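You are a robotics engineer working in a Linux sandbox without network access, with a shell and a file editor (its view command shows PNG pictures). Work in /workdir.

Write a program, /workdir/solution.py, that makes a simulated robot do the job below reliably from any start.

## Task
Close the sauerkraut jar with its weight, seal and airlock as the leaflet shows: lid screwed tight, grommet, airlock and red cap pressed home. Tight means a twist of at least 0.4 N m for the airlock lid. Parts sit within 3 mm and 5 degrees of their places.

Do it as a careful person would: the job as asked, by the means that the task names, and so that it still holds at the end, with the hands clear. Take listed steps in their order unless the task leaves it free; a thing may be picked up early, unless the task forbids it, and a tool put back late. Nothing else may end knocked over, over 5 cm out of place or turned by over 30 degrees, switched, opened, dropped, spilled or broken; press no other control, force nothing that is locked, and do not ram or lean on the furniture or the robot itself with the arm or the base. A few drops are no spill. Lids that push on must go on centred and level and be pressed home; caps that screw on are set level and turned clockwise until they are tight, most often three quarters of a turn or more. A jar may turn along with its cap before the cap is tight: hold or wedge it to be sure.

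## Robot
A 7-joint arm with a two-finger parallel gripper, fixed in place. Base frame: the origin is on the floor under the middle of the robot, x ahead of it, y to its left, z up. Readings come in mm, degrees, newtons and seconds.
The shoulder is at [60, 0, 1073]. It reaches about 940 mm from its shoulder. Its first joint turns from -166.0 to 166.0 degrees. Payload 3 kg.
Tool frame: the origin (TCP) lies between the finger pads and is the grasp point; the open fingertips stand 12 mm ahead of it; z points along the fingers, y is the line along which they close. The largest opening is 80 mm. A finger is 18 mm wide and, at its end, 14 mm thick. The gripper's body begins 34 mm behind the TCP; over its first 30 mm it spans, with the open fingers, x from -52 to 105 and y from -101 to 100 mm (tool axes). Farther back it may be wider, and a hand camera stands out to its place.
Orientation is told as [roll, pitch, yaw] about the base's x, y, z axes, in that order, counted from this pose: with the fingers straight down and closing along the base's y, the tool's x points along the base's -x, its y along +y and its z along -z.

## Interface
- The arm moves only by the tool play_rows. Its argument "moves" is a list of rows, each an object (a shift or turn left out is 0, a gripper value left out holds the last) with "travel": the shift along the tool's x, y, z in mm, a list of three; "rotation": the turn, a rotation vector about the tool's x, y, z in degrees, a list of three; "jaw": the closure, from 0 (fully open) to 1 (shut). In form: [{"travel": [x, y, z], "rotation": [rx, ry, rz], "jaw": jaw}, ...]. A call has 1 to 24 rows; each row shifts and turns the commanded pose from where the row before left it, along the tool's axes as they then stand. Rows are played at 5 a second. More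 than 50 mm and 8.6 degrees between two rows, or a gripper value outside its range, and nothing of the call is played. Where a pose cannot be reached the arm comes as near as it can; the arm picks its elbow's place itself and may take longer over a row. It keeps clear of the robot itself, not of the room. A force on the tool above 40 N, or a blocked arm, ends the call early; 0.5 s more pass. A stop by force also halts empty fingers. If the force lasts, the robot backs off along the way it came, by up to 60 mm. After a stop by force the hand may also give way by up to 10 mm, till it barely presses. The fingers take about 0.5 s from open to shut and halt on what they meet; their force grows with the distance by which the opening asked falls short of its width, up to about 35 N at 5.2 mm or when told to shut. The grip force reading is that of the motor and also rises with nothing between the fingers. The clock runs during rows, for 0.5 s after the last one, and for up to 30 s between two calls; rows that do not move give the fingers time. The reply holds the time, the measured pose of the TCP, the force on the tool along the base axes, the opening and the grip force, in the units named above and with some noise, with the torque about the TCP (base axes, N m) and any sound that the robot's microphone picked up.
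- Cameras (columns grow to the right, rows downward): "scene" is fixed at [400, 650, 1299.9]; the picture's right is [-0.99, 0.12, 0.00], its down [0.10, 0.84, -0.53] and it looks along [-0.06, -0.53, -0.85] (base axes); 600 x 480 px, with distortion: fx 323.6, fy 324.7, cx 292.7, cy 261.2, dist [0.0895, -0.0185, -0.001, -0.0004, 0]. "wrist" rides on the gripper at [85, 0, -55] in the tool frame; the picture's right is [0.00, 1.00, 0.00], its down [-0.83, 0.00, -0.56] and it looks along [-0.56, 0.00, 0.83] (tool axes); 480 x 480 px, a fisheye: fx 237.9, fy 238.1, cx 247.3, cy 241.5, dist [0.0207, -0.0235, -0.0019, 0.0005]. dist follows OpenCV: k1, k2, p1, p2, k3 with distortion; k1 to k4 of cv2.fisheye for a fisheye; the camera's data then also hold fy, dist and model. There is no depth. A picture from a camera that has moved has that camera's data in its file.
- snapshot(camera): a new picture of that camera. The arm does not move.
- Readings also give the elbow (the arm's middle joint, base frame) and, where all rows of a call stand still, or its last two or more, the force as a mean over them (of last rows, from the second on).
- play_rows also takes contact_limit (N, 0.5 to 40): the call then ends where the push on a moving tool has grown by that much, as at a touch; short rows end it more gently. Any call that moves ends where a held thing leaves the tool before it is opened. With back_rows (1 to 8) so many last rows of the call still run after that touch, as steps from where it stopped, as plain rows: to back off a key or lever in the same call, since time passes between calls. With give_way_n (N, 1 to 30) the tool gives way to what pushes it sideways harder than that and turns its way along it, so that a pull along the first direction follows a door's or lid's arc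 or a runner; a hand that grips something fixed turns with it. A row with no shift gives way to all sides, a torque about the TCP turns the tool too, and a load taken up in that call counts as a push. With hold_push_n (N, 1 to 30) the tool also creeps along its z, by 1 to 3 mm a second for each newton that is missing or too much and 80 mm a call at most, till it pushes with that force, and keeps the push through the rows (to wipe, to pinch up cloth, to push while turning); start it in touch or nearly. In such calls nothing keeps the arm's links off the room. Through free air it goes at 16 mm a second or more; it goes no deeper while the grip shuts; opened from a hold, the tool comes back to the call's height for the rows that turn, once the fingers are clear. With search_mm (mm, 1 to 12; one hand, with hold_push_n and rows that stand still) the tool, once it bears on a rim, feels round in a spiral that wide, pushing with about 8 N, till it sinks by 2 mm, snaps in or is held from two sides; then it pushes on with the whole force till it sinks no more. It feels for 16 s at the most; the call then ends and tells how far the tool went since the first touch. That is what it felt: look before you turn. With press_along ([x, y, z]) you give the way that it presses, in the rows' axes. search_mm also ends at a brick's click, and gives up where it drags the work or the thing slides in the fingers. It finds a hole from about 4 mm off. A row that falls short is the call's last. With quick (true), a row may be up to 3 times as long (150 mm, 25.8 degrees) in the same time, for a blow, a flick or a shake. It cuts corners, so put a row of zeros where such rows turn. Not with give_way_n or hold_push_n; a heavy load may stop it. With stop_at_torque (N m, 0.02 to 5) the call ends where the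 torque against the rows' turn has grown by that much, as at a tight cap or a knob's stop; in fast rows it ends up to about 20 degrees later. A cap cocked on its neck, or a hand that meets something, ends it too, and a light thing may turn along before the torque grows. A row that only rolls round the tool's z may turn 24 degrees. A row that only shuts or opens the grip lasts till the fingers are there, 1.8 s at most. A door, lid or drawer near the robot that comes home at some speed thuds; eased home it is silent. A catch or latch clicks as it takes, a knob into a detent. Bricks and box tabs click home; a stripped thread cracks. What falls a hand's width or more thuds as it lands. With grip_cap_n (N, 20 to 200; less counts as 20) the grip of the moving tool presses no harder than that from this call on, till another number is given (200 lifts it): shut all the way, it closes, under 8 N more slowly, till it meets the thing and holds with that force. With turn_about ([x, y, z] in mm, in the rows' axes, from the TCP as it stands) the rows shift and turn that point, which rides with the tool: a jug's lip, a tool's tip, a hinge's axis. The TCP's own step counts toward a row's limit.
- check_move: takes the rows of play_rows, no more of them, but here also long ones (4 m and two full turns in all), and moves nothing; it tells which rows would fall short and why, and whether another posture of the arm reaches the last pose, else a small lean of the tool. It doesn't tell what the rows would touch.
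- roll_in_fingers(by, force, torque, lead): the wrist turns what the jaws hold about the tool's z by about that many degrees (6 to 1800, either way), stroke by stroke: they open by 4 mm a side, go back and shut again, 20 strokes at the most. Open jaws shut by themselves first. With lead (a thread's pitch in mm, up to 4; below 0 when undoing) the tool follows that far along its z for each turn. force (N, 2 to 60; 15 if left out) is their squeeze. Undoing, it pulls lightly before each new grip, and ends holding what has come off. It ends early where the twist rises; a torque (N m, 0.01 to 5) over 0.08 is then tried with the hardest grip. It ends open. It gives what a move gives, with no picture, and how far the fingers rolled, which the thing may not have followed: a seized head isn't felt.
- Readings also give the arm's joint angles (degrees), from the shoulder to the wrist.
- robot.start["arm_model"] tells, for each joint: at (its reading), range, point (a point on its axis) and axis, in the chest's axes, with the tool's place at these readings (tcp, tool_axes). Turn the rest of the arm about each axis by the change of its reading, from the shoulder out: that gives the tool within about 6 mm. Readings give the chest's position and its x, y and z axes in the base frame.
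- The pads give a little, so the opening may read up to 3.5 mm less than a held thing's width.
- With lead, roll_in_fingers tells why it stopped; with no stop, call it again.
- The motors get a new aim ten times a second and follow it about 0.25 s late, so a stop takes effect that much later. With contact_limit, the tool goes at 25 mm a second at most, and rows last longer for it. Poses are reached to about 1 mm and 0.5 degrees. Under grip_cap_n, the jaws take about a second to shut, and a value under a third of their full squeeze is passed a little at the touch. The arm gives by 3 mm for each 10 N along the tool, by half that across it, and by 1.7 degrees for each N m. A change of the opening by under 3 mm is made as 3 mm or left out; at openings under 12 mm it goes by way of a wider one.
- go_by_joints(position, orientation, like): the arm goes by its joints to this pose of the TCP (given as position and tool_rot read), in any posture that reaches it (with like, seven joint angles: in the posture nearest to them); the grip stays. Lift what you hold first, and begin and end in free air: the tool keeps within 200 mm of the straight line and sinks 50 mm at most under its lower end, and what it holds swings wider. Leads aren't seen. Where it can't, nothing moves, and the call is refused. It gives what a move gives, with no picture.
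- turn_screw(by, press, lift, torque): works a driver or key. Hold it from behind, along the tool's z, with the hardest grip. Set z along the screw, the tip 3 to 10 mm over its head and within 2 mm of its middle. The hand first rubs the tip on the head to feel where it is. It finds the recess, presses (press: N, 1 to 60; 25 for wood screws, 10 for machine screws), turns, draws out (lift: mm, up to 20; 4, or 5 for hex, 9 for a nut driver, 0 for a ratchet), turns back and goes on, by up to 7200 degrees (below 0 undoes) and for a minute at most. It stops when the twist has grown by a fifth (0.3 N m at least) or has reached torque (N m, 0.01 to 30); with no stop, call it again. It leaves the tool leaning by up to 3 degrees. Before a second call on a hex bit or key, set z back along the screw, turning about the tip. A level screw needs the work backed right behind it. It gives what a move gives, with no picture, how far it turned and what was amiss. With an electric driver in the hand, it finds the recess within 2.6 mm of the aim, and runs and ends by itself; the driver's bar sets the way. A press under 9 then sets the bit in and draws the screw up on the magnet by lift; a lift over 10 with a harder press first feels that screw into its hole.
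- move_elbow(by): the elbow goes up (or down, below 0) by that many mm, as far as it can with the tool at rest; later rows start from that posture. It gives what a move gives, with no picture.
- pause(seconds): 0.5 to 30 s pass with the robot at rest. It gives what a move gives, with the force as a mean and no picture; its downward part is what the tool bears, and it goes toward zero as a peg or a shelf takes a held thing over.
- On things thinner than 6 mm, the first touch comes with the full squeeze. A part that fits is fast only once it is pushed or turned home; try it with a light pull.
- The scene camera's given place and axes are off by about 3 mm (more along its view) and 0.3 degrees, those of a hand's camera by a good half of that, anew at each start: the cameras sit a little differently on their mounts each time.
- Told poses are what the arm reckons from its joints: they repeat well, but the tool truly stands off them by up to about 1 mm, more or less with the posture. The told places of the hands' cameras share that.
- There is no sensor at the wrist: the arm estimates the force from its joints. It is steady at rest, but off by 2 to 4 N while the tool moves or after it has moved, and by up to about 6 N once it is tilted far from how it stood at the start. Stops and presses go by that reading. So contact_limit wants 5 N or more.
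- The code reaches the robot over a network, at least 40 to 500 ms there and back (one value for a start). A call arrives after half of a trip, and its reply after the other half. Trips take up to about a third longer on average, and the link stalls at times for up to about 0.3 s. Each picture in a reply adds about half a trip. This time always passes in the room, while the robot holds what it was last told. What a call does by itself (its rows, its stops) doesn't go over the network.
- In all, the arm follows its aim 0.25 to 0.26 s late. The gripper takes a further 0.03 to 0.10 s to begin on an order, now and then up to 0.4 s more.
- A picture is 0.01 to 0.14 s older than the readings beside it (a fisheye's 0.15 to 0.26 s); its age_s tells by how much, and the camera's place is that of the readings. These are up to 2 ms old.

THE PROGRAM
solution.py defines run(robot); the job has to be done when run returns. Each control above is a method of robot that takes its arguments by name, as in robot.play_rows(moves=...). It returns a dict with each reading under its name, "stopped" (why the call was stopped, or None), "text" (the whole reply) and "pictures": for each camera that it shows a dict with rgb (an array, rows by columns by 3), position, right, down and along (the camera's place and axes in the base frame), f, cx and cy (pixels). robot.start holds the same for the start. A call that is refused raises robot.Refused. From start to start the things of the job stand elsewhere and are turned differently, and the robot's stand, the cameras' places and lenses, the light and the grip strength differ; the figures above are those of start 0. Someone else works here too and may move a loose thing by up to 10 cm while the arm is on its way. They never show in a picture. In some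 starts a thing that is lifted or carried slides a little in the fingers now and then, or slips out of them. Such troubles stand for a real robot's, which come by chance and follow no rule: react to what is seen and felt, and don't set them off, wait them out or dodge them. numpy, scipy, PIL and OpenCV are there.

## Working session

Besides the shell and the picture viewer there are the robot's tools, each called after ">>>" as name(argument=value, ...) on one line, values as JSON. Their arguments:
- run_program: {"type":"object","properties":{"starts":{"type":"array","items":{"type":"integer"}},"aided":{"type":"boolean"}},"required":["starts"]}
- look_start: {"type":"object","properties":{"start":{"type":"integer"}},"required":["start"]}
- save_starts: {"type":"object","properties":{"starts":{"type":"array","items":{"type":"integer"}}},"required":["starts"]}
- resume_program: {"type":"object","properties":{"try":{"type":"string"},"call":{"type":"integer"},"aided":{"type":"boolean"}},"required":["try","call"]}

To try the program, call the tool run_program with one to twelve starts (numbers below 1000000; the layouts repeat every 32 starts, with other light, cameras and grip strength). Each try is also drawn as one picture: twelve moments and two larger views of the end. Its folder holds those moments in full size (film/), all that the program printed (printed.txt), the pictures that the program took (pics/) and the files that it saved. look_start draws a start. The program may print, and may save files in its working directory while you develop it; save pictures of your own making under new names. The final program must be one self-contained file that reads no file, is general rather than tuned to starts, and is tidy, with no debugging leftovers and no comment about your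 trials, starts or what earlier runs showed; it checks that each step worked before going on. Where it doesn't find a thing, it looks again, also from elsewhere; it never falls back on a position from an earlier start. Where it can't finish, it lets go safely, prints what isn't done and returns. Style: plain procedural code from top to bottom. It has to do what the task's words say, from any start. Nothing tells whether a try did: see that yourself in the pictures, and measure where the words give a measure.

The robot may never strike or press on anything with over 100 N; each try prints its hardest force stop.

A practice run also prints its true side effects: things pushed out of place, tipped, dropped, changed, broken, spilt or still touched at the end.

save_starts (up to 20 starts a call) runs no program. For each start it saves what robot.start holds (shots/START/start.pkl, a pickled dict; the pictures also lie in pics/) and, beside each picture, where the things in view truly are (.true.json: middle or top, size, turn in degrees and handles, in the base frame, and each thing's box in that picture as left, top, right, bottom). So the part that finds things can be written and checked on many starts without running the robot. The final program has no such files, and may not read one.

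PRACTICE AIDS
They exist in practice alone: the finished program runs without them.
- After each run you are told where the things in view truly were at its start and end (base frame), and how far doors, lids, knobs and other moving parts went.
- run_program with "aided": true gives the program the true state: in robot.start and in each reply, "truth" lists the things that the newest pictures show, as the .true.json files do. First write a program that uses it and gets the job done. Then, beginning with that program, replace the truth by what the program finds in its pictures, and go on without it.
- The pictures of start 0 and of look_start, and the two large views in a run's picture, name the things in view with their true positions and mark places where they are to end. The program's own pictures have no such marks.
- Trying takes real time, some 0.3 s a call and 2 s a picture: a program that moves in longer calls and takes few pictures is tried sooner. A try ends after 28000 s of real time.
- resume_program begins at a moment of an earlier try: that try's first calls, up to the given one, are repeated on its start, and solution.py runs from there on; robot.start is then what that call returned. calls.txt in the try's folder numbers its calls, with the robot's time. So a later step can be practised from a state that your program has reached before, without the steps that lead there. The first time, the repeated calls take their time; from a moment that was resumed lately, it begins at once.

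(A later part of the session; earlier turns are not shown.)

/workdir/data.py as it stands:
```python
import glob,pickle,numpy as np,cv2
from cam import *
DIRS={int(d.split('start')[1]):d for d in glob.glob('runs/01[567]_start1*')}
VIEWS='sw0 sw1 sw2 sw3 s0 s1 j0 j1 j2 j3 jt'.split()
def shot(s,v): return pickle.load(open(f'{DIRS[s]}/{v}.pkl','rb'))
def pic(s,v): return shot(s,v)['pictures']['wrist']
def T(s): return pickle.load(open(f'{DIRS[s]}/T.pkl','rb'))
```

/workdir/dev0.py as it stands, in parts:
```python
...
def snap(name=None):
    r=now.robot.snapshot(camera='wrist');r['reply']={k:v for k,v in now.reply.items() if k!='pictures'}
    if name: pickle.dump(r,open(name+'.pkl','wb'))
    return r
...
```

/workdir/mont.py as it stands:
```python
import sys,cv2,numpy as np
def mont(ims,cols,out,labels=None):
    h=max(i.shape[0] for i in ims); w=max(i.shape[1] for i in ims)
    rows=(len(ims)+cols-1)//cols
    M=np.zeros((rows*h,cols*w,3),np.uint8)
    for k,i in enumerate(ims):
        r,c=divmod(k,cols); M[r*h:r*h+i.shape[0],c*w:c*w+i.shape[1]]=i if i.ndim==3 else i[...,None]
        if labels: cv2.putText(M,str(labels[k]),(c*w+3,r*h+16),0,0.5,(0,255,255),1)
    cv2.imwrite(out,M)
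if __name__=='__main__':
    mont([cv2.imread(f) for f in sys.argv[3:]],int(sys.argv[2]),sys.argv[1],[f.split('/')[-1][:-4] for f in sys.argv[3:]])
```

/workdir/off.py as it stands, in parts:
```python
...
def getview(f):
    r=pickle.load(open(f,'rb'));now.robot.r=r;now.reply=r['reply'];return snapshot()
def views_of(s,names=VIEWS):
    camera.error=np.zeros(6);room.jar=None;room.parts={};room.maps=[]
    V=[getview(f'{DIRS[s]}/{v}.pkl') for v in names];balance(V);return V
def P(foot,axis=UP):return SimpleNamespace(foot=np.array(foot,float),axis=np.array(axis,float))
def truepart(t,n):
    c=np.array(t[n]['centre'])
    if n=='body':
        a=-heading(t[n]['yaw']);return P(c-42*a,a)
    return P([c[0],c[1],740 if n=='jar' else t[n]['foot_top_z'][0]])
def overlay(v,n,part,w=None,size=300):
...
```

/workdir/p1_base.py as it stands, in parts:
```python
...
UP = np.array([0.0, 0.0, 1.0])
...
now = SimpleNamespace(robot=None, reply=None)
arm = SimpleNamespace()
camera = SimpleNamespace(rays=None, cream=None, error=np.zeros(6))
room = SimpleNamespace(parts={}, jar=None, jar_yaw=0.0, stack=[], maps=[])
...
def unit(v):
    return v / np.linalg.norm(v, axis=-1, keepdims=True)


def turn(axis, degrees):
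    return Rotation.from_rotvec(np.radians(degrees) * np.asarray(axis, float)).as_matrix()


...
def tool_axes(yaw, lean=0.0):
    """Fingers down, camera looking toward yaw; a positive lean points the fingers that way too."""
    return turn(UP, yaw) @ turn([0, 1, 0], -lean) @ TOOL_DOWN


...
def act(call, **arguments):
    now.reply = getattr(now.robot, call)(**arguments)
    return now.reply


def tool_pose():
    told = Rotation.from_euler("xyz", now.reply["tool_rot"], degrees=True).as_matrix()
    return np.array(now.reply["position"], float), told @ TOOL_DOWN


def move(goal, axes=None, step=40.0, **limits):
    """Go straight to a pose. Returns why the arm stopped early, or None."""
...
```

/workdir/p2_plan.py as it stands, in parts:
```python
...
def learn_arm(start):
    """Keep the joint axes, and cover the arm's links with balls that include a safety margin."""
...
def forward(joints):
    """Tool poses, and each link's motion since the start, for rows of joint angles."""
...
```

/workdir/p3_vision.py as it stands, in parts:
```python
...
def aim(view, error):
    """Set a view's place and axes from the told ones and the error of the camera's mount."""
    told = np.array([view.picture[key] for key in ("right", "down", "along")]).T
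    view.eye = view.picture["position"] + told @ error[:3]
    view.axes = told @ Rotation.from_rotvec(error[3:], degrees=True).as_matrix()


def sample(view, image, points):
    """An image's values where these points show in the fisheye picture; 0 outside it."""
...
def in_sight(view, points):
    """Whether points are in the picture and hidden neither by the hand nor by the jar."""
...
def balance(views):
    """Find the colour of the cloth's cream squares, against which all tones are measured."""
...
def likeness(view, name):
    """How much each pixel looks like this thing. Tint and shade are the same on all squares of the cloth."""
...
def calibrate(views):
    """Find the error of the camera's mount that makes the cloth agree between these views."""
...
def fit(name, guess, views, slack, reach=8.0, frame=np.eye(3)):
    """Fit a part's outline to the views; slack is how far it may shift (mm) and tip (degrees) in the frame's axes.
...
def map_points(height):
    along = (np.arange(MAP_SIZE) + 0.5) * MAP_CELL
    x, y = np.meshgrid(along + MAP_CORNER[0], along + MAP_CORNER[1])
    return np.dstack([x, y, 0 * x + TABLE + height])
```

```bash
cd /workdir && cat > t2.py <<'E'
from off import *
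import sys
ims=[]
for s in (117,110):
    t,_=T(s);V=views_of(s);J=truepart(t,'jar');room.jar=J.foot
    calibrate(V[6:10])
    b=fit('jar',P(J.foot+[4,-3,0]),V[6:10],(9,9,0.3,0,0,0))
    ims+=[overlay(v,'jar',b,size=450) for v in V[6:10]]
    for v in V[6:10]:print(v.picture['position'],v.tool[0]+v.tool[1]@[85,0,-55],v.picture['age_s'])
    g=np.arange(450)*1.5-337;x,y=np.meshgrid(g,g);pts=np.dstack([x,y,0*x])+J.foot
    R=[sample(v,v.red,pts)*in_sight(v,pts) for v in V[6:10]]
    ims+=[np.uint8(np.clip(np.dstack([R[k],R[(k+2)%4],R[(k+1)%4]])*450,0,255)) for k in range(2)]+[np.uint8(np.clip(np.dstack([R[k]]*3)*450,0,255)) for k in range(2)]
mont(ims,4,'tmp/a.png')
E
python t2.py
```

```text
[ 566.9  280.2 1031. ] [ 567.1   279.15 1030.4 ] 0.182
[ 515.3  170.5 1030.7] [ 514.8   169.79 1029.75] 0.17
[ 624.6  120.8 1031.4] [ 624.31  120.34 1030.55] 0.187
[ 675.7  230.5 1031.6] [ 675.18  229.59 1030.6 ] 0.188
[ 273.6  680.6 1029.9] [ 272.76  680.43 1028.86] 0.226
[ 316.5  567.7 1030.4] [ 315.65  567.55 1029.5 ] 0.227
[ 429.2  610.2 1029.6] [ 428.06  610.47 1028.6 ] 0.218
[ 385.7  722.7 1031.4] [ 384.58  722.52 1030.25] 0.214
```

View /workdir/tmp/a.png

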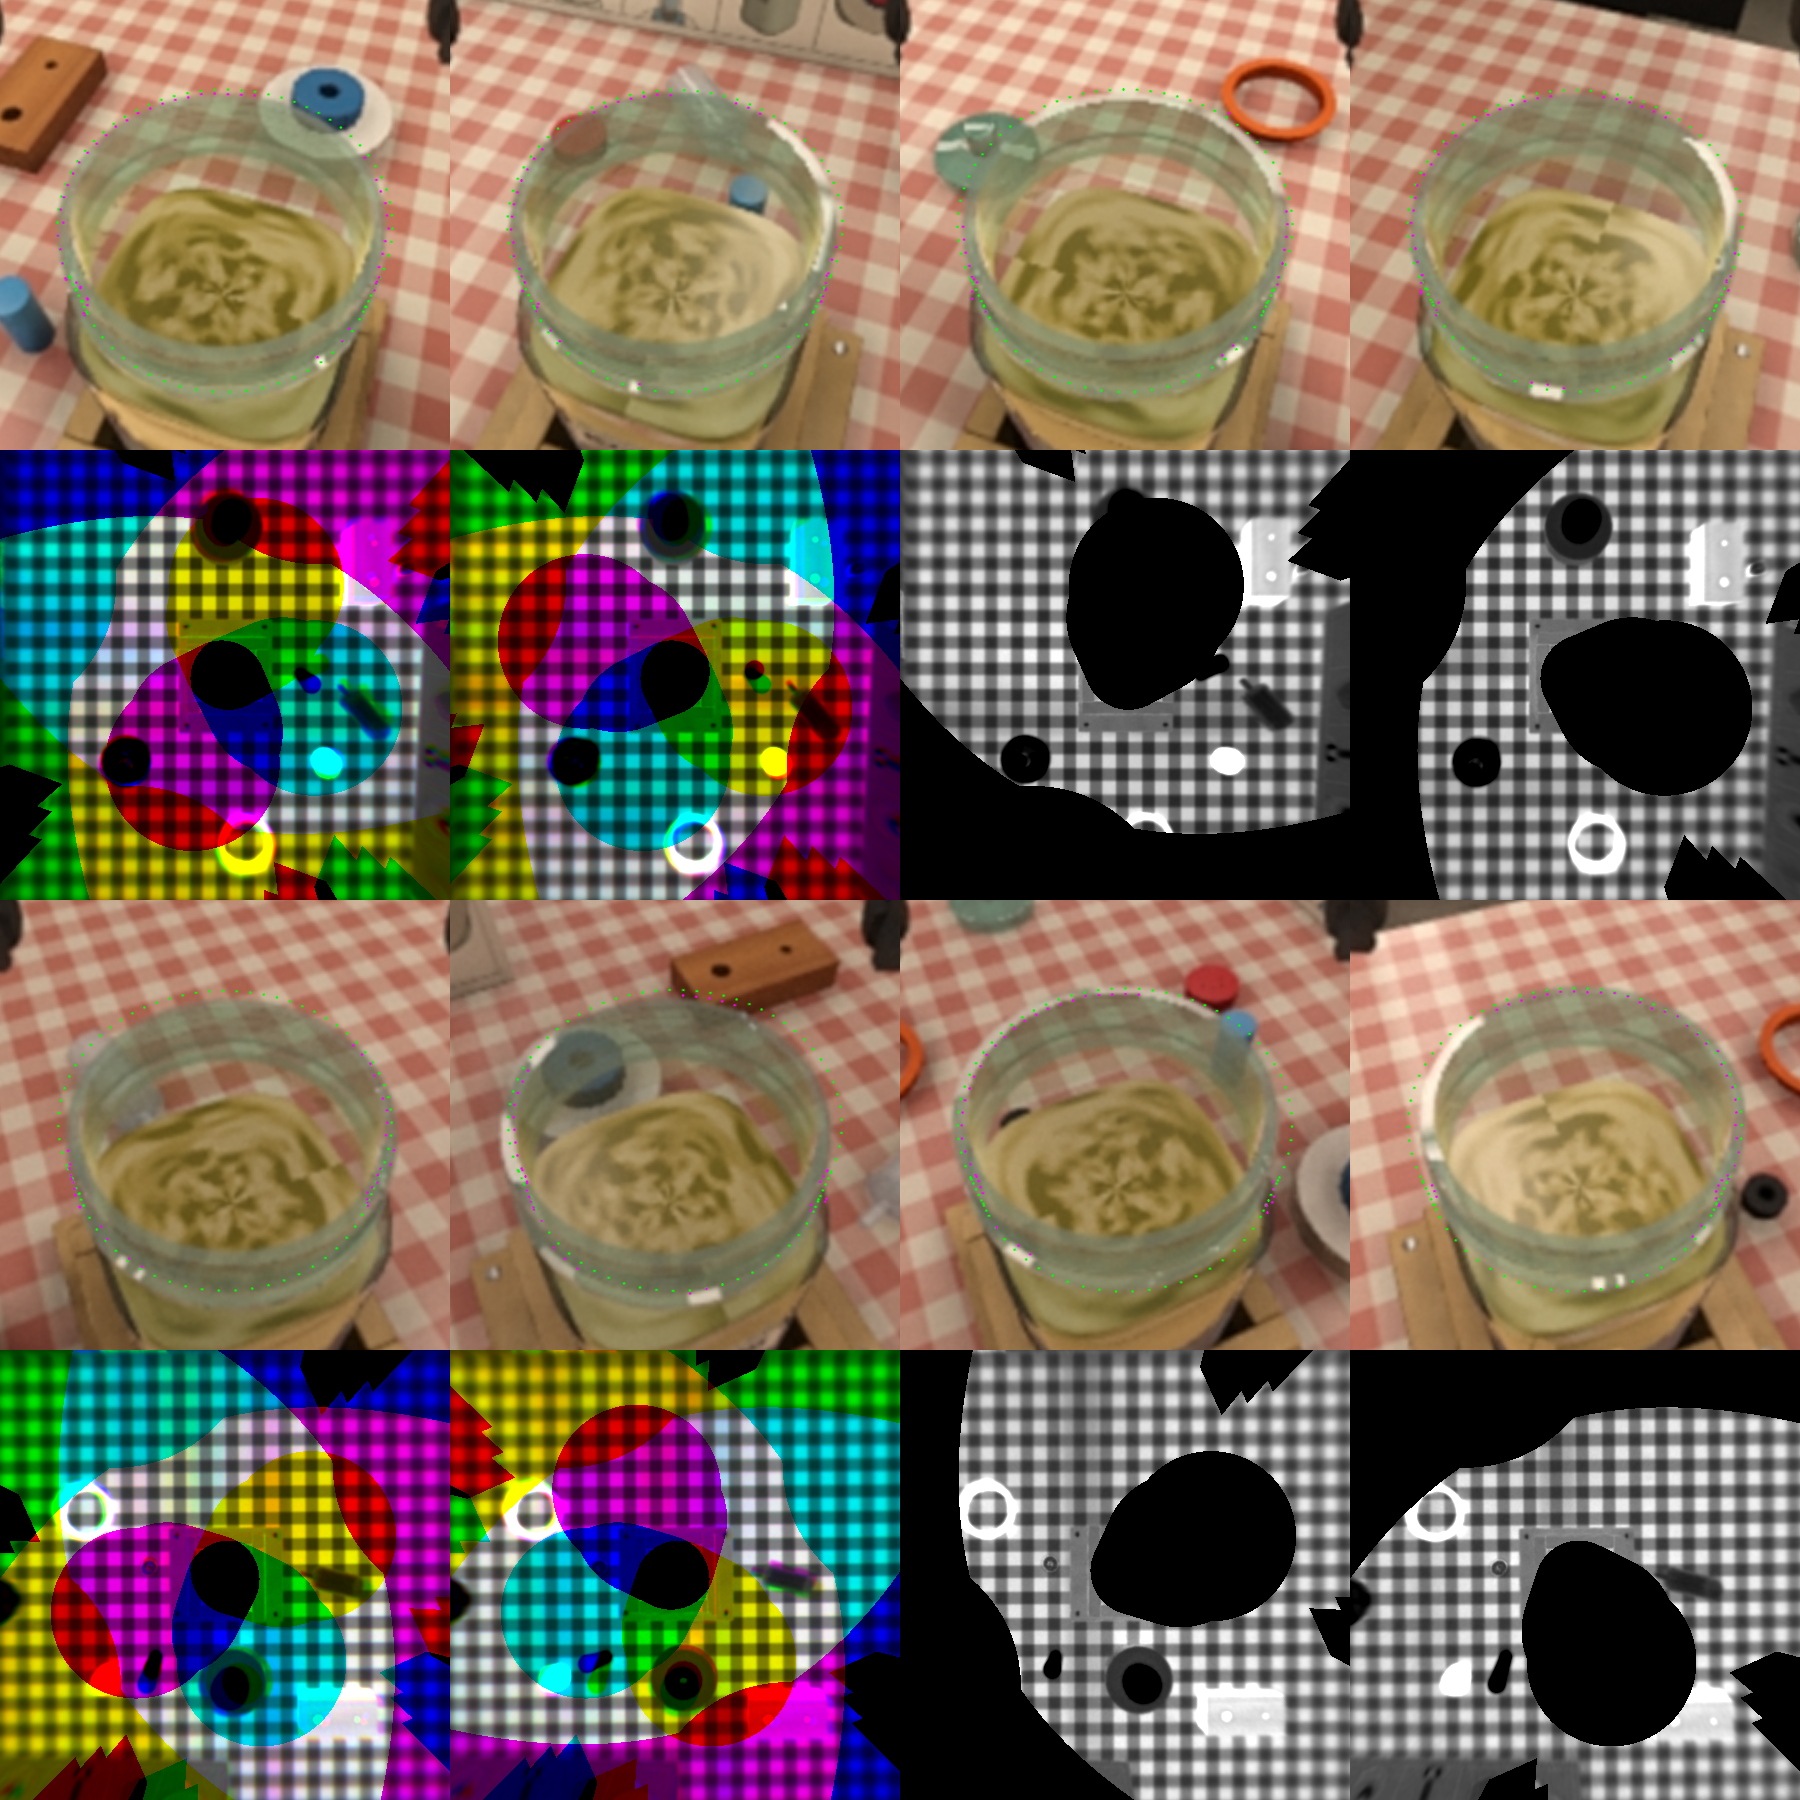

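```bash
cd /workdir && cat > t3.py <<'E'
from off import *
M=np.array([[0,1,0],[-.8281,0,-.5606],[-.5606,0,.8281]]).T
for s in (117,110,100,101):
    V=views_of(s);print(s)
    for n,v in zip(VIEWS,V):
        d=v.eye-v.tool[0]-v.tool[1]@[85,0,-55];r=Rotation.from_matrix(v.axes@(v.tool[1]@M).T).as_rotvec(degrees=True)
        print(' ',n,d,d@v.tool[1],r,r@v.tool[1])
E
python t3.py
```

```text
117
  sw0 [0.9 0.7 1.2] [-0.7 -0.9 -1.2] [ 0.15  0.02 -0.18] [-0.02 -0.15  0.18]
  sw1 [-0.12  1.05  0.86] [-0.72  0.77 -0.86] [ 0.04 -0.25  0.12] [ 0.16 -0.19 -0.12]
  sw2 [0.21 0.5  1.  ] [-0.3   0.45 -1.  ] [-0.12 -0.18  0.12] [ 0.15 -0.16 -0.12]
  sw3 [0.29 1.31 1.85] [ 0.4   1.29 -1.84] [-0.24 -0.15  0.06] [ 0.13 -0.25 -0.06]
  s0 [0.25 0.79 1.3 ] [-0.8   0.19 -1.31] [ 0.1  -0.19 -0.07] [ 0.11 -0.18  0.07]
  s1 [0.36 0.7  1.2 ] [-0.12  0.77 -1.21] [ 0.04 -0.14  0.06] [-0.08 -0.12 -0.06]
  j0 [-0.2   1.05  0.6 ] [ 1.05  0.17 -0.6 ] [-0.13 -0.07  0.01] [-0.02 -0.14 -0.01]
  j1 [0.5  0.71 0.95] [-0.72  0.48 -0.94] [ 0.06 -0.1  -0.05] [-0.02 -0.12  0.05]
  j2 [0.29 0.46 0.85] [-0.33 -0.43 -0.85] [ 0.13 -0.02 -0.26] [ 0.07 -0.12  0.26]
  j3 [0.52 0.91 1.  ] [ 0.8  -0.68 -1.  ] [-0.04  0.06 -0.21] [-0.01 -0.07  0.21]
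  jt [0.97 1.37 0.5 ] [-0.95 -1.38 -0.5 ] [0.11 0.05 0.22] [-0.01 -0.12 -0.22]
110
  sw0 [0.86 0.51 1.1 ] [-0.5  -0.85 -1.11] [0.08 0.02 0.1 ] [-0.02 -0.08 -0.1 ]
  sw1 [ 0.94 -0.29  1.05] [-0.38 -0.9  -1.05] [ 0.1  -0.12  0.17] [ 0.03 -0.16 -0.17]
  sw2 [0.88 0.08 0.95] [-0.89 -0.08 -0.94] [ 0.07 -0.06  0.03] [-0.05 -0.07 -0.03]
  sw3 [1.08 0.3  0.9 ] [-0.78  0.8  -0.91] [-0.11 -0.14  0.12] [ 0.03 -0.17 -0.12]
  s0 [ 0.96 -0.52  1.15] [ 0.74 -0.8  -1.15] [0.12 0.03 0.01] [ 0.   -0.12 -0.  ]
  s1 [0.27 0.7  0.7 ] [-0.56  0.49 -0.7 ] [ 0.05 -0.14  0.07] [ 0.02 -0.15 -0.07]
  j0 [0.84 0.17 1.04] [-0.71  0.5  -1.04] [-0.06 -0.13  0.1 ] [ 0.   -0.14 -0.1 ]
  j1 [0.85 0.15 0.9 ] [-0.48 -0.71 -0.9 ] [ 0.08  0.01 -0.04] [-0.05 -0.07  0.04]
  j2 [ 1.14 -0.27  1.  ] [ 1.14 -0.23 -1.  ] [ 0.08  0.09 -0.02] [ 0.04 -0.12  0.02]
  j3 [1.12 0.18 1.15] [ 0.62  0.94 -1.15] [-0.08  0.04 -0.09] [ 0.01 -0.09  0.09]
  jt [0.75 0.47 0.5 ] [ 0.49 -0.74 -0.5 ] [0.02 0.18 0.26] [-0.06 -0.17 -0.26]
100
  sw0 [ 0.5  -0.89  1.06] [ 0.89 -0.5  -1.05] [ 0.09  0.11 -0.12] [-0.11 -0.09  0.12]
  sw1 [ 0.61 -0.87  1.1 ] [ 0.26 -1.03 -1.1 ] [ 0.05  0.05 -0.04] [-0.07 -0.    0.04]
  sw2 [ 0.32 -0.37  1.  ] [-0.24 -0.41 -1.01] [-0.12 -0.14 -0.02] [ 0.14 -0.11  0.02]
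  sw3 [-0.21 -0.62  0.6 ] [-0.13 -0.64 -0.6 ] [-0.28  0.02  0.04] [ 0.25 -0.12 -0.04]
  s0 [ 0.33 -0.57  1.26] [ 0.1  -0.66 -1.25] [ 0.05 -0.07 -0.09] [ 0.01 -0.09  0.09]
  s1 [-0.2   0.24  1.2 ] [ 0.3   0.06 -1.2 ] [-0.02 -0.04  0.2 ] [-0.01 -0.04 -0.2 ]
  j0 [ 0.49 -0.8   1.25] [-0.8   0.5  -1.25] [-0.12  0.13  0.04] [ 0.13 -0.12 -0.04]
  j1 [ 0.41 -0.81  1.01] [-0.4  -0.81 -1.01] [-0.09 -0.03 -0.19] [ 0.09 -0.03  0.19]
  j2 [ 0.2  -0.89  0.8 ] [ 0.9 -0.2 -0.8] [ 0.06  0.12 -0.18] [-0.12 -0.06  0.18]
  j3 [ 0.5  -0.9   1.05] [ 0.5   0.9  -1.05] [-0.04  0.21 -0.21] [-0.04 -0.21  0.21]
  jt [ 0.65 -1.01  0.8 ] [ 1.   -0.65 -0.8 ] [0.12 0.05 0.09] [-0.05 -0.12 -0.09]
101
  sw0 [0.52 0.35 0.75] [-0.27  0.57 -0.75] [-0.08 -0.06  0.06] [ 0.04 -0.09 -0.06]
  sw1 [0.9  0.03 0.5 ] [-0.89 -0.13 -0.51] [-0.19 -0.09 -0.15] [ 0.2  -0.06  0.16]
  sw2 [ 0.89 -0.14  0.9 ] [-0.47 -0.77 -0.89] [ 0.13 -0.05 -0.  ] [-0.04 -0.13  0.  ]
  sw3 [ 0.51 -0.29  0.8 ] [ 0.3  -0.51 -0.8 ] [ 0.2   0.11 -0.08] [-0.11 -0.2   0.08]
  s0 [ 1.06 -0.24  0.65] [-0.35 -1.03 -0.65] [ 0.17 -0.01 -0.02] [-0.08 -0.15  0.02]
  s1 [ 0.12 -0.51  1.35] [-0.26 -0.46 -1.35] [ 0.11 -0.09  0.03] [-0.13 -0.05 -0.03]
  j0 [0.82 0.31 0.75] [ 0.    0.88 -0.75] [-0.11  0.04 -0.03] [ 0.08 -0.09  0.03]
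  j1 [0.86 0.13 0.81] [-0.84 -0.18 -0.81] [ 0.02 -0.12 -0.09] [ 0.02 -0.12  0.09]
  j2 [ 0.88 -0.4   0.5 ] [ 0.69 -0.69 -0.5 ] [ 0.15  0.09 -0.13] [-0.03 -0.17  0.13]
  j3 [ 1.2  -0.37  0.7 ] [ 0.99  0.76 -0.71] [-0.07  0.15 -0.15] [-0.01 -0.17  0.15]
  jt [0.47 0.61 0.66] [-0.4  -0.65 -0.66] [ 0.1   0.06 -0.02] [-0.02 -0.12  0.02]
```

```bash
cd /workdir && cat > t3.py <<'E'
from off import *
for s in (117,110,100,101,102,103,104,105):
    t,st=T(s);now.reply=st;p,R=tool_pose();learn_arm(st)
    V=views_of(s)
    fk=[forward(np.array([shot(s,n)['reply']['joint angles']]))[0][0]-shot(s,n)['reply']['position'] for n in VIEWS]
    print(s,st['pictures']['wrist']['position']-p-R@[85,0,-55],np.mean([v.eye-v.tool[0]-v.tool[1]@[85,0,-55] for v in V[6:10]],0),'model',arm.tcp-p,np.mean(fk[6:10],0))
    print('    cmd-told',np.mean([v.tool[0] for v in V[6:10]],0)-[*t['jar']['centre'][:2],975])
E
python t3.py; cat runs/016_start117/calls.txt | head -30; ls runs/016_start117/pics | head -30
```

```text
117 [0.1 0.9 1.2] [0.27 0.78 0.85] model [ 0.1 -0.1  0.2] [ 0.15 -0.05  0.09]
    cmd-told [ 0.25 -0.22  0.4 ]
110 [0.7  0.05 1.15] [0.99 0.06 1.02] model [-0.   0.   0.2] [0.19 0.19 0.2 ]
    cmd-told [ 0.18  0.2  -0.4 ]
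100 [ 0.4 -0.8  0.9] [ 0.4  -0.85  1.03] model [ 0.1 -0.1 -0.1] [ 0.4  -0.5  -0.05]
    cmd-told [-0.02  0.4   0.2 ]
101 [ 0.8  -0.1   1.05] [ 0.94 -0.08  0.69] model [ 0.  -0.1  0.1] [ 0.27 -0.08  0.06]
    cmd-told [ 0.15  0.07 -0.53]
102 [ 0.7  -0.05  0.7 ] [ 0.71 -0.05  0.53] model [-0.1  0.1 -0.1] [-0.    0.11  0.26]
    cmd-told [0.2  0.05 0.1 ]
103 [0.3 1.  0.8] [0.13 0.57 0.76] model [0.  0.1 0.2] [-0.19  0.14  0.  ]
    cmd-told [ 0.15 -0.05 -0.12]
104 [-0.4   0.46  0.55] [-0.44  0.58  0.71] model [-0.1  0.1 -0.1] [-0.23  0.12 -0.09]
    cmd-told [-0.1   0.02  0.3 ]
105 [-0.6 -0.7  1.1] [-0.48 -0.91  0.96] model [ 0.1 -0.1  0. ] [0.25 0.27 0.18]
    cmd-told [ 0.27  0.12 -0.15]
1 3.2 s play_rows
2 3.7 s snapshot
3 6.7 s play_rows
4 7.2 s snapshot
5 10.1 s play_rows
6 10.6 s snapshot
7 13.5 s play_rows
8 14.0 s snapshot
9 17.6 s play_rows
10 18.1 s snapshot
11 22.1 s play_rows
12 22.6 s snapshot
13 25.1 s play_rows
14 26.8 s play_rows
15 27.3 s snapshot
16 30.9 s play_rows
17 31.4 s snapshot
18 35.0 s play_rows
19 35.5 s snapshot
20 39.1 s play_rows
21 39.6 s snapshot
22 43.1 s play_rows
23 43.5 s snapshot
000_scene.json
000_scene.png
000_wrist.json
000_wrist.png
002_wrist.json
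002_wrist.png
005_wrist.json
005_wrist.png
007_wrist.json
007_wrist.png
010_wrist.json
010_wrist.png
012_wrist.json
012_wrist.png
015_wrist.json
015_wrist.png
018_wrist.json
018_wrist.png
021_wrist.json
021_wrist.png
024_wrist.json
024_wrist.png
026_wrist.json
026_wrist.png
029_wrist.json
029_wrist.png
```

```bash
cd /workdir && cat > t4.py <<'E'
from off import *
import sys
def pix(v):
    p=v.picture;u,w=np.meshgrid(np.arange(0,480,2),np.arange(0,480,2));x=(u-p['cx'])/p['f'];y=(w-p['cy'])/p['fy'];r=np.hypot(x,y)+1e-9;t=r.copy()
    for _ in range(5):t=r/np.polyval([*p['dist'][::-1],1],t*t)
    ray=np.dstack([np.sin(t)*x/r,np.sin(t)*y/r,np.cos(t)]);d=ray@v.axes.T
    pts=v.eye+d*((740-v.eye[2])/np.minimum(d[...,2:],-.01))
    m=cv2.erode(cv2.dilate(likeness(v,'cloth'),np.ones((25,25))),np.ones((41,41)))[::2,::2]>.5
    m&=in_sight(v,pts)&(d[...,2]<-.6)
    g=cv2.GaussianBlur(v.red,(0,0),1.2)-cv2.GaussianBlur(v.red,(0,0),16)
    return ray[m],g[::2,::2][m],pts[m]
def phase(pts,g,Pd,yaw):
    q=pts@turn(UP,yaw);return [np.mean(g*np.exp(2j*np.pi*q[:,k]/Pd)) for k in(0,1)]
for s in (117,100,101,105):
    t,st=T(s);V=views_of(s);room.jar=truepart(t,'jar').foot;yaw=t['jar']['yaw']+90
    D=[pix(v) for v in V];pts=np.vstack([d[2] for d in D]);g=np.concatenate([d[1] for d in D])
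    Ps=np.arange(30,42,.02);sc=[np.abs(phase(pts[::7],g[::7],p,yaw)).sum() for p in Ps];Pd=Ps[np.argmax(sc)]
    if len(sys.argv)>1:Pd=float(sys.argv[1])
    ph=np.angle(phase(pts,g,Pd,yaw));print(s,'period',Pd,ph/2/np.pi*Pd)
    for n,v,(ray,g,_) in zip(VIEWS,V,D):
        if len(g)<2000:continue
        def res(x):
            d=ray@(v.axes@Rotation.from_rotvec(x[3:6],degrees=True).as_matrix()).T;e=v.eye+x[:3]
            q=(e+d*((740-e[2])/d[:,2:]))@turn(UP,yaw)
            return g-.11*np.cos(2*np.pi*q[:,:2]/Pd-ph).sum(1)
        x=least_squares(res,np.zeros(6)).x
        print('  ',n,len(g),'base',x[:3],'cam',x[:3]@v.axes,'rot cam',x[3:],'rot base',v.axes@x[3:])
E
python t4.py
```

```text
117 period 39.97999999999979 [10.45 10.21]
   sw0 5922 base [-3.96  1.67 -1.54] cam [3.97 0.53 2.2 ] rot cam [-0.14  0.08  0.03] rot base [0.14 0.08 0.02]
   sw1 14160 base [-2.59  1.6  -1.21] cam [ 3.01 -1.05  0.77] rot cam [-0.18 -0.05  0.06] rot base [ 0.13 -0.12 -0.08]
   sw2 20684 base [-0.53 -0.03 -1.35] cam [ 0.07 -1.2   0.82] rot cam [-0.24 -0.06  0.04] rot base [ 0.02 -0.24 -0.07]
   sw3 16548 base [-1.09 -1.34 -1.11] cam [-1.71 -0.85  0.75] rot cam [-0.37 -0.1   0.04] rot base [-0.23 -0.29 -0.09]
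   s0 17961 base [ 1.75  0.9  -1.11] cam [-1.02  0.77  1.87] rot cam [-0.03  0.02  0.02] rot base [ 0.04  0.01 -0.01]
   s1 21350 base [ 0.14  0.63 -1.25] cam [ 0.65 -0.75  1.  ] rot cam [-0.18 -0.03  0.12] rot base [-0.01 -0.18 -0.11]
   j0 15773 base [ 0.06 -1.91 -2.05] cam [-0.6   0.34  2.71] rot cam [-0.16 -0.06  0.13] rot base [-0.14 -0.08 -0.14]
   j1 15438 base [ 0.62  0.49 -2.17] cam [ 0.25 -0.61  2.21] rot cam [-0.12 -0.07  0.02] rot base [-0.   -0.13 -0.05]
   j2 15754 base [-1.2   1.04 -1.8 ] cam [0.76 0.14 2.28] rot cam [-0.11  0.01  0.08] rot base [ 0.08  0.09 -0.06]
   j3 15925 base [-1.2  -1.38 -2.77] cam [ 0.89 -0.23  3.19] rot cam [-0.26 -0.01 -0.06] rot base [-0.05  0.26  0.05]
   jt 17569 base [-2.43  0.92 -1.54] cam [1.96 0.56 2.24] rot cam [-0.12 -0.14  0.14] rot base [ 0.12  0.   -0.19]
100 period 39.75999999999979 [12.91  8.67]
   sw0 4944 base [-2.67 -0.65 -0.15] cam [ 2.66 -0.63 -0.24] rot cam [-0.05 -0.11 -0.25] rot base [ 0.05 -0.23  0.15]
   sw1 14084 base [-3.46 -0.76 -0.53] cam [ 2.15 -2.63 -1.14] rot cam [-0.29 -0.14 -0.14] rot base [ 0.1  -0.34  0.03]
   sw2 20661 base [-2.49 -0.62 -0.05] cam [-0.16 -2.15 -1.39] rot cam [-0.26  0.1   0.13] rot base [ 0.2  -0.23 -0.05]
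   sw3 17937 base [-2.46  0.06 -0.28] cam [-1.18 -1.94 -0.98] rot cam [-0.28  0.23  0.19] rot base [ 0.12 -0.39 -0.03]
   s0 20582 base [-0.88  0.31  0.35] cam [ 0.78 -0.22 -0.57] rot cam [-0.18  0.07 -0.08] rot base [ 0.12 -0.13  0.11]
   s1 18822 base [ 0.81 -1.87  0.33] cam [-0.99  1.66  0.74] rot cam [-0.11 -0.22  0.23] rot base [-0.11 -0.05 -0.31]
   j0 16442 base [-1.16 -0.75  0.52] cam [-1.16  0.91 -0.01] rot cam [-0.03  0.08  0.01] rot base [-0.03 -0.07  0.04]
   j1 17388 base [-2.28 -0.78 -0.11] cam [-0.78 -1.96 -1.17] rot cam [-0.36  0.16 -0.14] rot base [ 0.06 -0.36  0.21]
   j2 16544 base [-0.24 -0.51  0.77] cam [ 0.24  0.01 -0.93] rot cam [-0.05  0.05 -0.16] rot base [ 0.05 -0.05  0.16]
   j3 17614 base [ 0.95 -0.78 -0.22] cam [ 0.77 -0.92 -0.35] rot cam [-0.24  0.04 -0.22] rot base [0.09 0.24 0.21]
   jt 17526 base [-1.69  0.15  1.18] cam [ 1.69  0.79 -0.89] rot cam [ 0.04 -0.2   0.08] rot base [-0.04 -0.12 -0.18]
101 period 39.83999999999979 [15.24 10.42]
   sw0 17123 base [0.59 4.57 0.84] cam [ 4.27 -0.99 -1.66] rot cam [-0.01 -0.24  0.07] rot base [-0.15  0.07 -0.2 ]
   sw1 20849 base [-2.17  3.34  0.64] cam [ 3.66 -0.92 -1.42] rot cam [ 0.02 -0.01 -0.  ] rot base [-0.01  0.01 -0.  ]
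   sw2 14335 base [-4.38  0.88  0.36] cam [ 3.89 -1.59 -1.54] rot cam [ 0.07 -0.26  0.02] rot base [-0.19 -0.11 -0.16]
   sw3 7179 base [-3.96 -1.66 -0.41] cam [ 3.96 -1.6  -0.57] rot cam [ 0.26 -0.25 -0.14] rot base [-0.26 -0.28 -0.02]
   s0 18416 base [-1.56 -0.35  0.31] cam [ 1.15 -0.75 -0.88] rot cam [ 0.1  -0.2  -0.02] rot base [-0.18 -0.1  -0.09]
   s1 20866 base [ 1.12  4.79 -0.44] cam [ 4.9  -0.55  0.15] rot cam [ 0.13 -0.33  0.02] rot base [-0.21  0.21 -0.2 ]
   j0 14645 base [2.72 2.06 0.52] cam [ 3.27 -0.52 -0.97] rot cam [ 0.19 -0.06  0.12] rot base [ 0.19  0.05 -0.13]
   j1 16398 base [-2.4   1.57 -0.59] cam [ 2.31 -1.74 -0.46] rot cam [ 0.   -0.23 -0.01] rot base [-0.19 -0.07 -0.12]
   j2 13230 base [-0.2  -2.77  0.5 ] cam [ 1.16 -1.81 -1.84] rot cam [ 0.27 -0.13  0.03] rot base [-0.22 -0.18 -0.1 ]
   j3 15625 base [ 6.23 -2.88 -0.55] cam [ 4.86 -4.3  -2.3 ] rot cam [-0.03 -0.31 -0.12] rot base [ 0.29  0.14 -0.07]
   jt 15922 base [-1.02 -4.3   0.41] cam [ 2.48 -2.81 -2.38] rot cam [ 0.1  -0.26  0.08] rot base [-0.04 -0.2  -0.21]
105 period 39.739999999999796 [-15.36   9.68]
   sw0 16339 base [-1.97  3.09 -0.39] cam [ 1.68 -2.91 -1.5 ] rot cam [-0.35 -0.14 -0.12] rot base [-0.34 -0.21  0.02]
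   sw1 19075 base [-2.27  1.32 -0.9 ] cam [ 1.7  -2.16 -0.39] rot cam [-0.18 -0.08 -0.19] rot base [-0.14 -0.21  0.11]
   sw2 12354 base [-2.05 -0.81 -0.73] cam [ 1.05 -2.02 -0.48] rot cam [-0.18 -0.06 -0.22] rot base [ 0.03 -0.25  0.15]
   sw3 3919 base [-1.7  -1.52 -2.89] cam [ 1.71 -2.88  1.53] rot cam [-0.15 -0.26 -0.32] rot base [ 0.14 -0.39  0.12]
   s0 21241 base [-2.33  1.14  1.24] cam [ 2.33 -0.25 -1.67] rot cam [-0.2  -0.07 -0.25] rot base [-0.03 -0.28  0.17]
   s1 18893 base [ 0.62  1.97 -0.49] cam [ 1.93 -0.88  0.  ] rot cam [-0.21 -0.46  0.01] rot base [-0.43  0.06 -0.26]
   j0 13786 base [0.8  0.79 0.63] cam [ 0.8  -0.3  -0.97] rot cam [-0.07 -0.17 -0.11] rot base [-0.07  0.2   0.  ]
   j1 15674 base [-1.67  1.38 -0.66] cam [ 1.4  -1.74 -0.4 ] rot cam [-0.15  0.05 -0.4 ] rot base [-0.18 -0.15  0.35]
   j2 13722 base [ 0.74 -0.36  0.39] cam [-0.74 -0.08 -0.52] rot cam [-0.07  0.22 -0.35] rot base [ 0.07 -0.02  0.41]
   j3 16154 base [ 3.96  0.71 -1.15] cam [-0.71 -3.92 -1.28] rot cam [-0.52  0.12 -0.28] rot base [0.06 0.52 0.3 ]
   jt 15444 base [ 0.09 -0.87  0.19] cam [-0.09 -0.61 -0.64] rot cam [-0.07 -0.03  0.09] rot base [ 0.07  0.02 -0.09]
```

```bash
cd /workdir && cat > dev.py <<'E'
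def run(robot):
    now.robot,now.reply=robot,robot.start;learn_arm(robot.start)
    np.set_printoptions(precision=2)
    J=np.array([595.,200,0]);a=20
    move(J+1100*UP,tool_axes(a-90))
    for k,d in enumerate((-90,0,90,180)):
        move(J+975*UP,tool_axes(a+d))
        for i in range(3):
            p,R=tool_pose();pic=snap(f'j{k}_{i}')['pictures']['wrist']
            if k<2:print(k,now.reply['clock'],p,now.reply['tool_rot'],pic['position'],pic['position']-p-R@[85,0,-55],pic['right']*57.3)
            act('pause',seconds=0.5)
E
sed -i '/^RIM=176/d;/^SHAPES=/d;/^ .grommet.:\[(7,0,10)/d' dev0.py; cat p1_base.py p2_plan.py dev0.py dev.py > solution.py
```

```text
(no output)
```

>>> run_program(starts=[117])

```text
start 117: the program ran to its end; ended at 40 s after 29 calls; force stops 0; side effects: none; picture: runs/018_start117/film.png
truly, at the start (base frame, mm): glass pickling weight middle [449.0, 325.0, 758.0], turned 180.0 degrees; jar seal middle [624.0, 446.0, 746.0], turned 25.0 degrees; airlock float middle [708.0, 198.0, 765.0], turned -23.0 degrees; airlock lid middle [594.0, -12.0, 758.0], turned -123.0 degrees; rubber grommet middle [852.0, 45.0, 749.0], turned 10.0 degrees; airlock body middle [786.0, 241.0, 757.0], turned -131.0 degrees; airlock cap middle [744.0, 327.0, 746.0], turned -101.0 degrees
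truly, at the end (base frame, mm): glass pickling weight middle [449.0, 325.0, 758.0], turned 180.0 degrees; jar seal middle [624.0, 446.0, 746.0], turned 25.0 degrees; airlock float middle [708.0, 198.0, 765.0], turned -23.0 degrees; airlock lid middle [594.0, -12.0, 758.0], turned -123.0 degrees; rubber grommet middle [852.0, 45.0, 749.0], turned 10.0 degrees; airlock body middle [786.0, 241.0, 757.0], turned -131.0 degrees; airlock cap middle [744.0, 327.0, 746.0], turned -101.0 degrees; sauerkraut jar middle [595.0, 200.0, 832.0], turned -90.0 degrees; drying block middle [795.0, 40.0, 752.0], turned -90.0 degrees; airlock leaflet middle [978.0, 318.0, 873.0], turned -87.0 degrees
0 4.7 [595.6 200.9 974.6] [0.0, -0.2, -70.0] [ 566.8  281.9 1030.5] [0.34 0.95 1.2 ] [53.83 19.64  0.04]
0 6.8 [595.7 200.8 975. ] [0.0, -0.2, -70.0] [ 566.8  281.9 1030.6] [0.24 1.05 0.9 ] [53.83 19.64  0.03]
0 8.9 [595.7 200.8 975. ] [0.0, -0.2, -70.0] [ 566.8  282.  1030.6] [0.24 1.15 0.9 ] [53.83 19.65  0.03]
1 14.3 [594.5 199.9 974.9] [0.2, 0.1, 20.3] [ 515.5  171.6 1031.1] [0.56 1.34 1.05] [-19.71  53.8    0.16]
1 16.3 [594.5 199.9 974.9] [0.2, 0.1, 20.1] [ 515.4  171.6 1031.1] [0.57 1.06 1.05] [-19.68  53.82   0.16]
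1 18.4 [594.5 199.9 974.9] [0.2, 0.1, 20.1] [ 515.4  171.7 1031.1] [0.57 1.16 1.05] [-19.68  53.82   0.16]
```

```bash
cd /workdir && cat > t5.py <<'E'
from off import *
def joint(views,sp=np.array([3,3,3,.3,.3,.3])):
    points = map_points(0)[::2, ::2]
    points = points[np.linalg.norm(points - room.jar, axis=-1) < 400][None]
    on_cloth = [cv2.erode(cv2.dilate(likeness(view, "cloth"), np.ones((25, 25))), np.ones((41, 41))) for view in views]
    valid = np.array([in_sight(view, points) & (sample(view, mask, points) > 0.5) for view, mask in zip(views, on_cloth)])
    patterns = [cv2.GaussianBlur(view.red, (0, 0), 1.2)-cv2.GaussianBlur(view.red, (0, 0), 16) for view in views]
    def mis(x):
        for v,e in zip(views,x.reshape(-1,6)):aim(v,e*sp)
        values = np.array([sample(view, pattern, points) for view, pattern in zip(views, patterns)])
        mean = (values * valid).sum(axis=0) / np.maximum(valid.sum(axis=0), 1)
        return np.append((values - mean)[valid], 0.1 * x)
    n=6*len(views)
    sl=lambda x:np.column_stack([(mis(x+d)-mis(x-d))/.4 for d in .2*np.eye(n)])
    r=least_squares(mis,np.zeros(n),sl,loss='cauchy',f_scale=.05,max_nfev=10)
    print('rms',np.std(mis(0*r.x)),np.std(mis(r.x)),valid.sum((1,2)))
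    return r.x.reshape(-1,6)*sp
for i in range(3):
    V=[getview(f'runs/018_start117/j{k}_{i}.pkl') for k in range(4)];balance(V);room.jar=np.array([595.,200,740])
    calibrate(V);print(camera.error)
    if i!=1:print(joint(V))
for k in range(4):
    a,b=[getview(f'runs/018_start117/j{k}_{i}.pkl') for i in(0,2)]
    print([np.round(cv2.phaseCorrelate(a.red[y:y+128,x:x+128],b.red[y:y+128,x:x+128])[0],2) for x,y in((60,60),(300,60),(20,200))])
E
python t5.py
```

```text
[ 0.1  -0.99  6.24 -0.09  0.   -0.  ]
rms 0.03271641871125549 0.02873989203162348 [3321 3231 3305 3376]
[[ 2.29  0.27  4.35 -0.19 -0.13  0.08]
 [-0.53  1.26  5.06 -0.02 -0.11  0.06]
 [-2.05 -1.28  3.35 -0.11  0.04  0.2 ]
 [ 1.46 -1.81  2.5  -0.16 -0.06  0.12]]
[ 0.73 -0.26  3.94 -0.09 -0.24  0.37]
[ 0.09 -1.    6.45 -0.08  0.   -0.01]
rms 0.03282741649973765 0.028710828924108738 [3332 3225 3309 3381]
[[ 2.03  0.32  4.21 -0.2  -0.12  0.06]
 [-0.5   1.21  4.84 -0.02 -0.14  0.09]
 [-1.88 -1.23  3.12 -0.09  0.06  0.19]
 [ 1.44 -1.7   2.51 -0.17 -0.05  0.15]]
[array([0.03, 0.02]), array([-0.03,  0.07]), array([0.05, 0.06])]
[array([-0.1 ,  0.24]), array([-0.08, -0.16]), array([0.1 , 0.12])]
[array([0.04, 0.01]), array([-0.02,  0.02]), array([-0.  ,  0.02])]
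[array([-0.07,  0.19]), array([-0.09, -0.1 ]), array([0.06, 0.08])]
```

```bash
cd /workdir && cat > t6.py <<'E'
from off import *
import sys
def calib(views,fs=0,shift=0,rad=450):
    points = map_points(0)[::2, ::2]
    points = points[np.linalg.norm(points - room.jar, axis=-1) < rad][None]
    on_cloth = [cv2.erode(cv2.dilate(likeness(view, "cloth"), np.ones((21, 21))), np.ones((31, 31))) for view in views]
    valid = np.array([in_sight(view, points) & (sample(view, mask, points) > 0.5)&(unit(points-view.eye)[...,2]<-.55) for view, mask in zip(views, on_cloth)])
    patterns = []
    for v in views:
        r=np.clip(v.red-camera.cream[0],0,.4)
        g=cv2.GaussianBlur(r, (0, 0), 1.2)-cv2.GaussianBlur(r, (0, 0), 12);patterns.append(g/np.sqrt(cv2.GaussianBlur(g*g,(0,0),12)+1e-4))
    sp=np.array([1.5,1.5,3,.15,.15,.15,fs]);f0=[(v.picture['f'],v.picture['fy']) for v in views]
    def mis(x):
        x=x*sp
        for v,(f,fy) in zip(views,f0):aim(v,x[:6]);v.picture['f']=f*(1+x[6]/100);v.picture['fy']=fy*(1+x[6]/100)
        values = np.array([sample(view, pattern, points) for view, pattern in zip(views, patterns)])
        mean = (values * valid).sum(axis=0) / np.maximum(valid.sum(axis=0), 1)
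        return (values - mean)[valid&(valid.sum(0)>1)]
    x=np.zeros(7)
    for it in range(8):
        r=mis(x);J=np.column_stack([(mis(x+d)-mis(x-d))/.6 for d in .3*np.eye(7)]);w=1/(.2**2+r*r)/20
        H=J.T*w@J+np.eye(7);x-=np.linalg.solve(H,J.T*w@r+x)
    r=mis(x);mis(0*x)
    return x*sp,np.median(abs(r)).round(3),np.sqrt(np.diag(np.linalg.inv(H)))*sp
for s in (117,103,112,116,121,123,129):
    t,_=T(s);V=views_of(s);room.jar=truepart(t,'jar').foot
    for fs in(0,1):
        print(s,'j  ',*calib(V[6:10],fs));print(s,'oth',*calib(V[:6]+V[10:],fs))
E
python t6.py
```

```text
117 j   [ 0.35  0.53  1.02 -0.14 -0.01  0.    0.  ] 0.047 [0.26 0.31 0.72 0.04 0.05 0.07 0.  ]
117 oth [ 0.63 -0.3   4.45 -0.12 -0.06  0.11  0.  ] 0.081 [0.17 0.22 0.13 0.03 0.02 0.01 0.  ]
117 j   [ 0.35  0.52  0.63 -0.13 -0.01  0.01  0.11] 0.047 [0.26 0.31 1.14 0.04 0.05 0.07 0.24]
117 oth [ 0.64 -0.28  3.87 -0.12 -0.06  0.11  0.09] 0.082 [0.17 0.22 0.41 0.03 0.02 0.01 0.06]
103 j   [ 1.31  1.32  0.   -0.16 -0.1  -0.12  0.  ] 0.059 [0.27 0.3  0.64 0.04 0.05 0.07 0.  ]
103 oth [ 1.12  2.05  0.52 -0.09 -0.02 -0.27  0.  ] 0.114 [0.19 0.24 0.14 0.03 0.02 0.01 0.  ]
103 j   [ 1.31  1.34 -0.48 -0.16 -0.1  -0.12  0.12] 0.059 [0.27 0.3  1.11 0.04 0.05 0.07 0.23]
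103 oth [ 1.12  2.01  1.56 -0.09 -0.02 -0.27 -0.16] 0.114 [0.19 0.24 0.45 0.03 0.02 0.01 0.07]
112 j   [-0.24  1.74  0.21 -0.06  0.06 -0.03  0.  ] 0.062 [0.29 0.31 0.63 0.04 0.05 0.06 0.  ]
112 oth [-0.42  3.17  1.5   0.05  0.15 -0.06  0.  ] 0.113 [0.2  0.26 0.15 0.03 0.02 0.01 0.  ]
112 j   [-0.24  1.74  0.27 -0.06  0.06 -0.03 -0.01] 0.062 [0.29 0.32 1.19 0.04 0.05 0.06 0.25]
112 oth [-0.44  3.09  2.3   0.05  0.15 -0.06 -0.12] 0.113 [0.2  0.26 0.49 0.03 0.02 0.01 0.07]
116 j   [-0.86 -0.75 -0.31 -0.04 -0.17 -0.1   0.  ] 0.05 [0.26 0.3  0.67 0.04 0.05 0.07 0.  ]
116 oth [-0.52  1.55 -4.3   0.08 -0.06 -0.16  0.  ] 0.117 [0.2  0.26 0.15 0.03 0.02 0.01 0.  ]
116 j   [-0.87 -0.71 -0.04 -0.04 -0.17 -0.1  -0.1 ] 0.05 [0.26 0.3  1.11 0.04 0.05 0.07 0.23]
116 oth [-0.64  1.5  -2.84  0.08 -0.05 -0.16 -0.22] 0.116 [0.19 0.26 0.48 0.03 0.02 0.01 0.07]
121 j   [ 1.03 -1.35 -2.92 -0.    0.02  0.01  0.  ] 0.066 [0.29 0.31 0.6  0.04 0.05 0.05 0.  ]
121 oth [ 1.17 -0.67 -4.01 -0.04 -0.08  0.13  0.  ] 0.091 [0.19 0.25 0.15 0.03 0.02 0.01 0.  ]
121 j   [ 1.07 -1.39 -1.21 -0.01  0.02  0.01 -0.45] 0.066 [0.29 0.32 1.24 0.04 0.05 0.05 0.27]
121 oth [ 1.09 -0.72 -1.91 -0.04 -0.07  0.13 -0.32] 0.09 [0.18 0.25 0.46 0.03 0.02 0.01 0.07]
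123 j   [ 0.92 -0.99  0.55 -0.13  0.18  0.15  0.  ] 0.055 [0.27 0.3  0.67 0.04 0.05 0.06 0.  ]
123 oth [ 1.44  2.06 -2.11  0.02  0.22  0.14  0.  ] 0.122 [0.2  0.27 0.16 0.03 0.02 0.01 0.  ]
123 j   [ 0.94 -0.97  0.96 -0.14  0.18  0.15 -0.13] 0.055 [0.27 0.3  1.12 0.04 0.05 0.06 0.24]
123 oth [ 1.4   1.98 -0.66  0.02  0.23  0.14 -0.22] 0.122 [0.2  0.27 0.5  0.03 0.02 0.01 0.07]
129 j   [-0.13 -1.25  0.02 -0.16  0.02  0.14  0.  ] 0.054 [0.25 0.3  0.67 0.04 0.05 0.06 0.  ]
129 oth [-0.16 -0.17 -2.47 -0.14  0.15 -0.01  0.  ] 0.142 [0.2  0.24 0.14 0.03 0.02 0.01 0.  ]
129 j   [-0.12 -1.22  0.05 -0.16  0.01  0.14 -0.03] 0.054 [0.25 0.3  1.08 0.04 0.05 0.06 0.22]
129 oth [-0.18 -0.12 -2.85 -0.14  0.15 -0.01  0.06] 0.142 [0.2  0.24 0.46 0.03 0.02 0.01 0.07]
```

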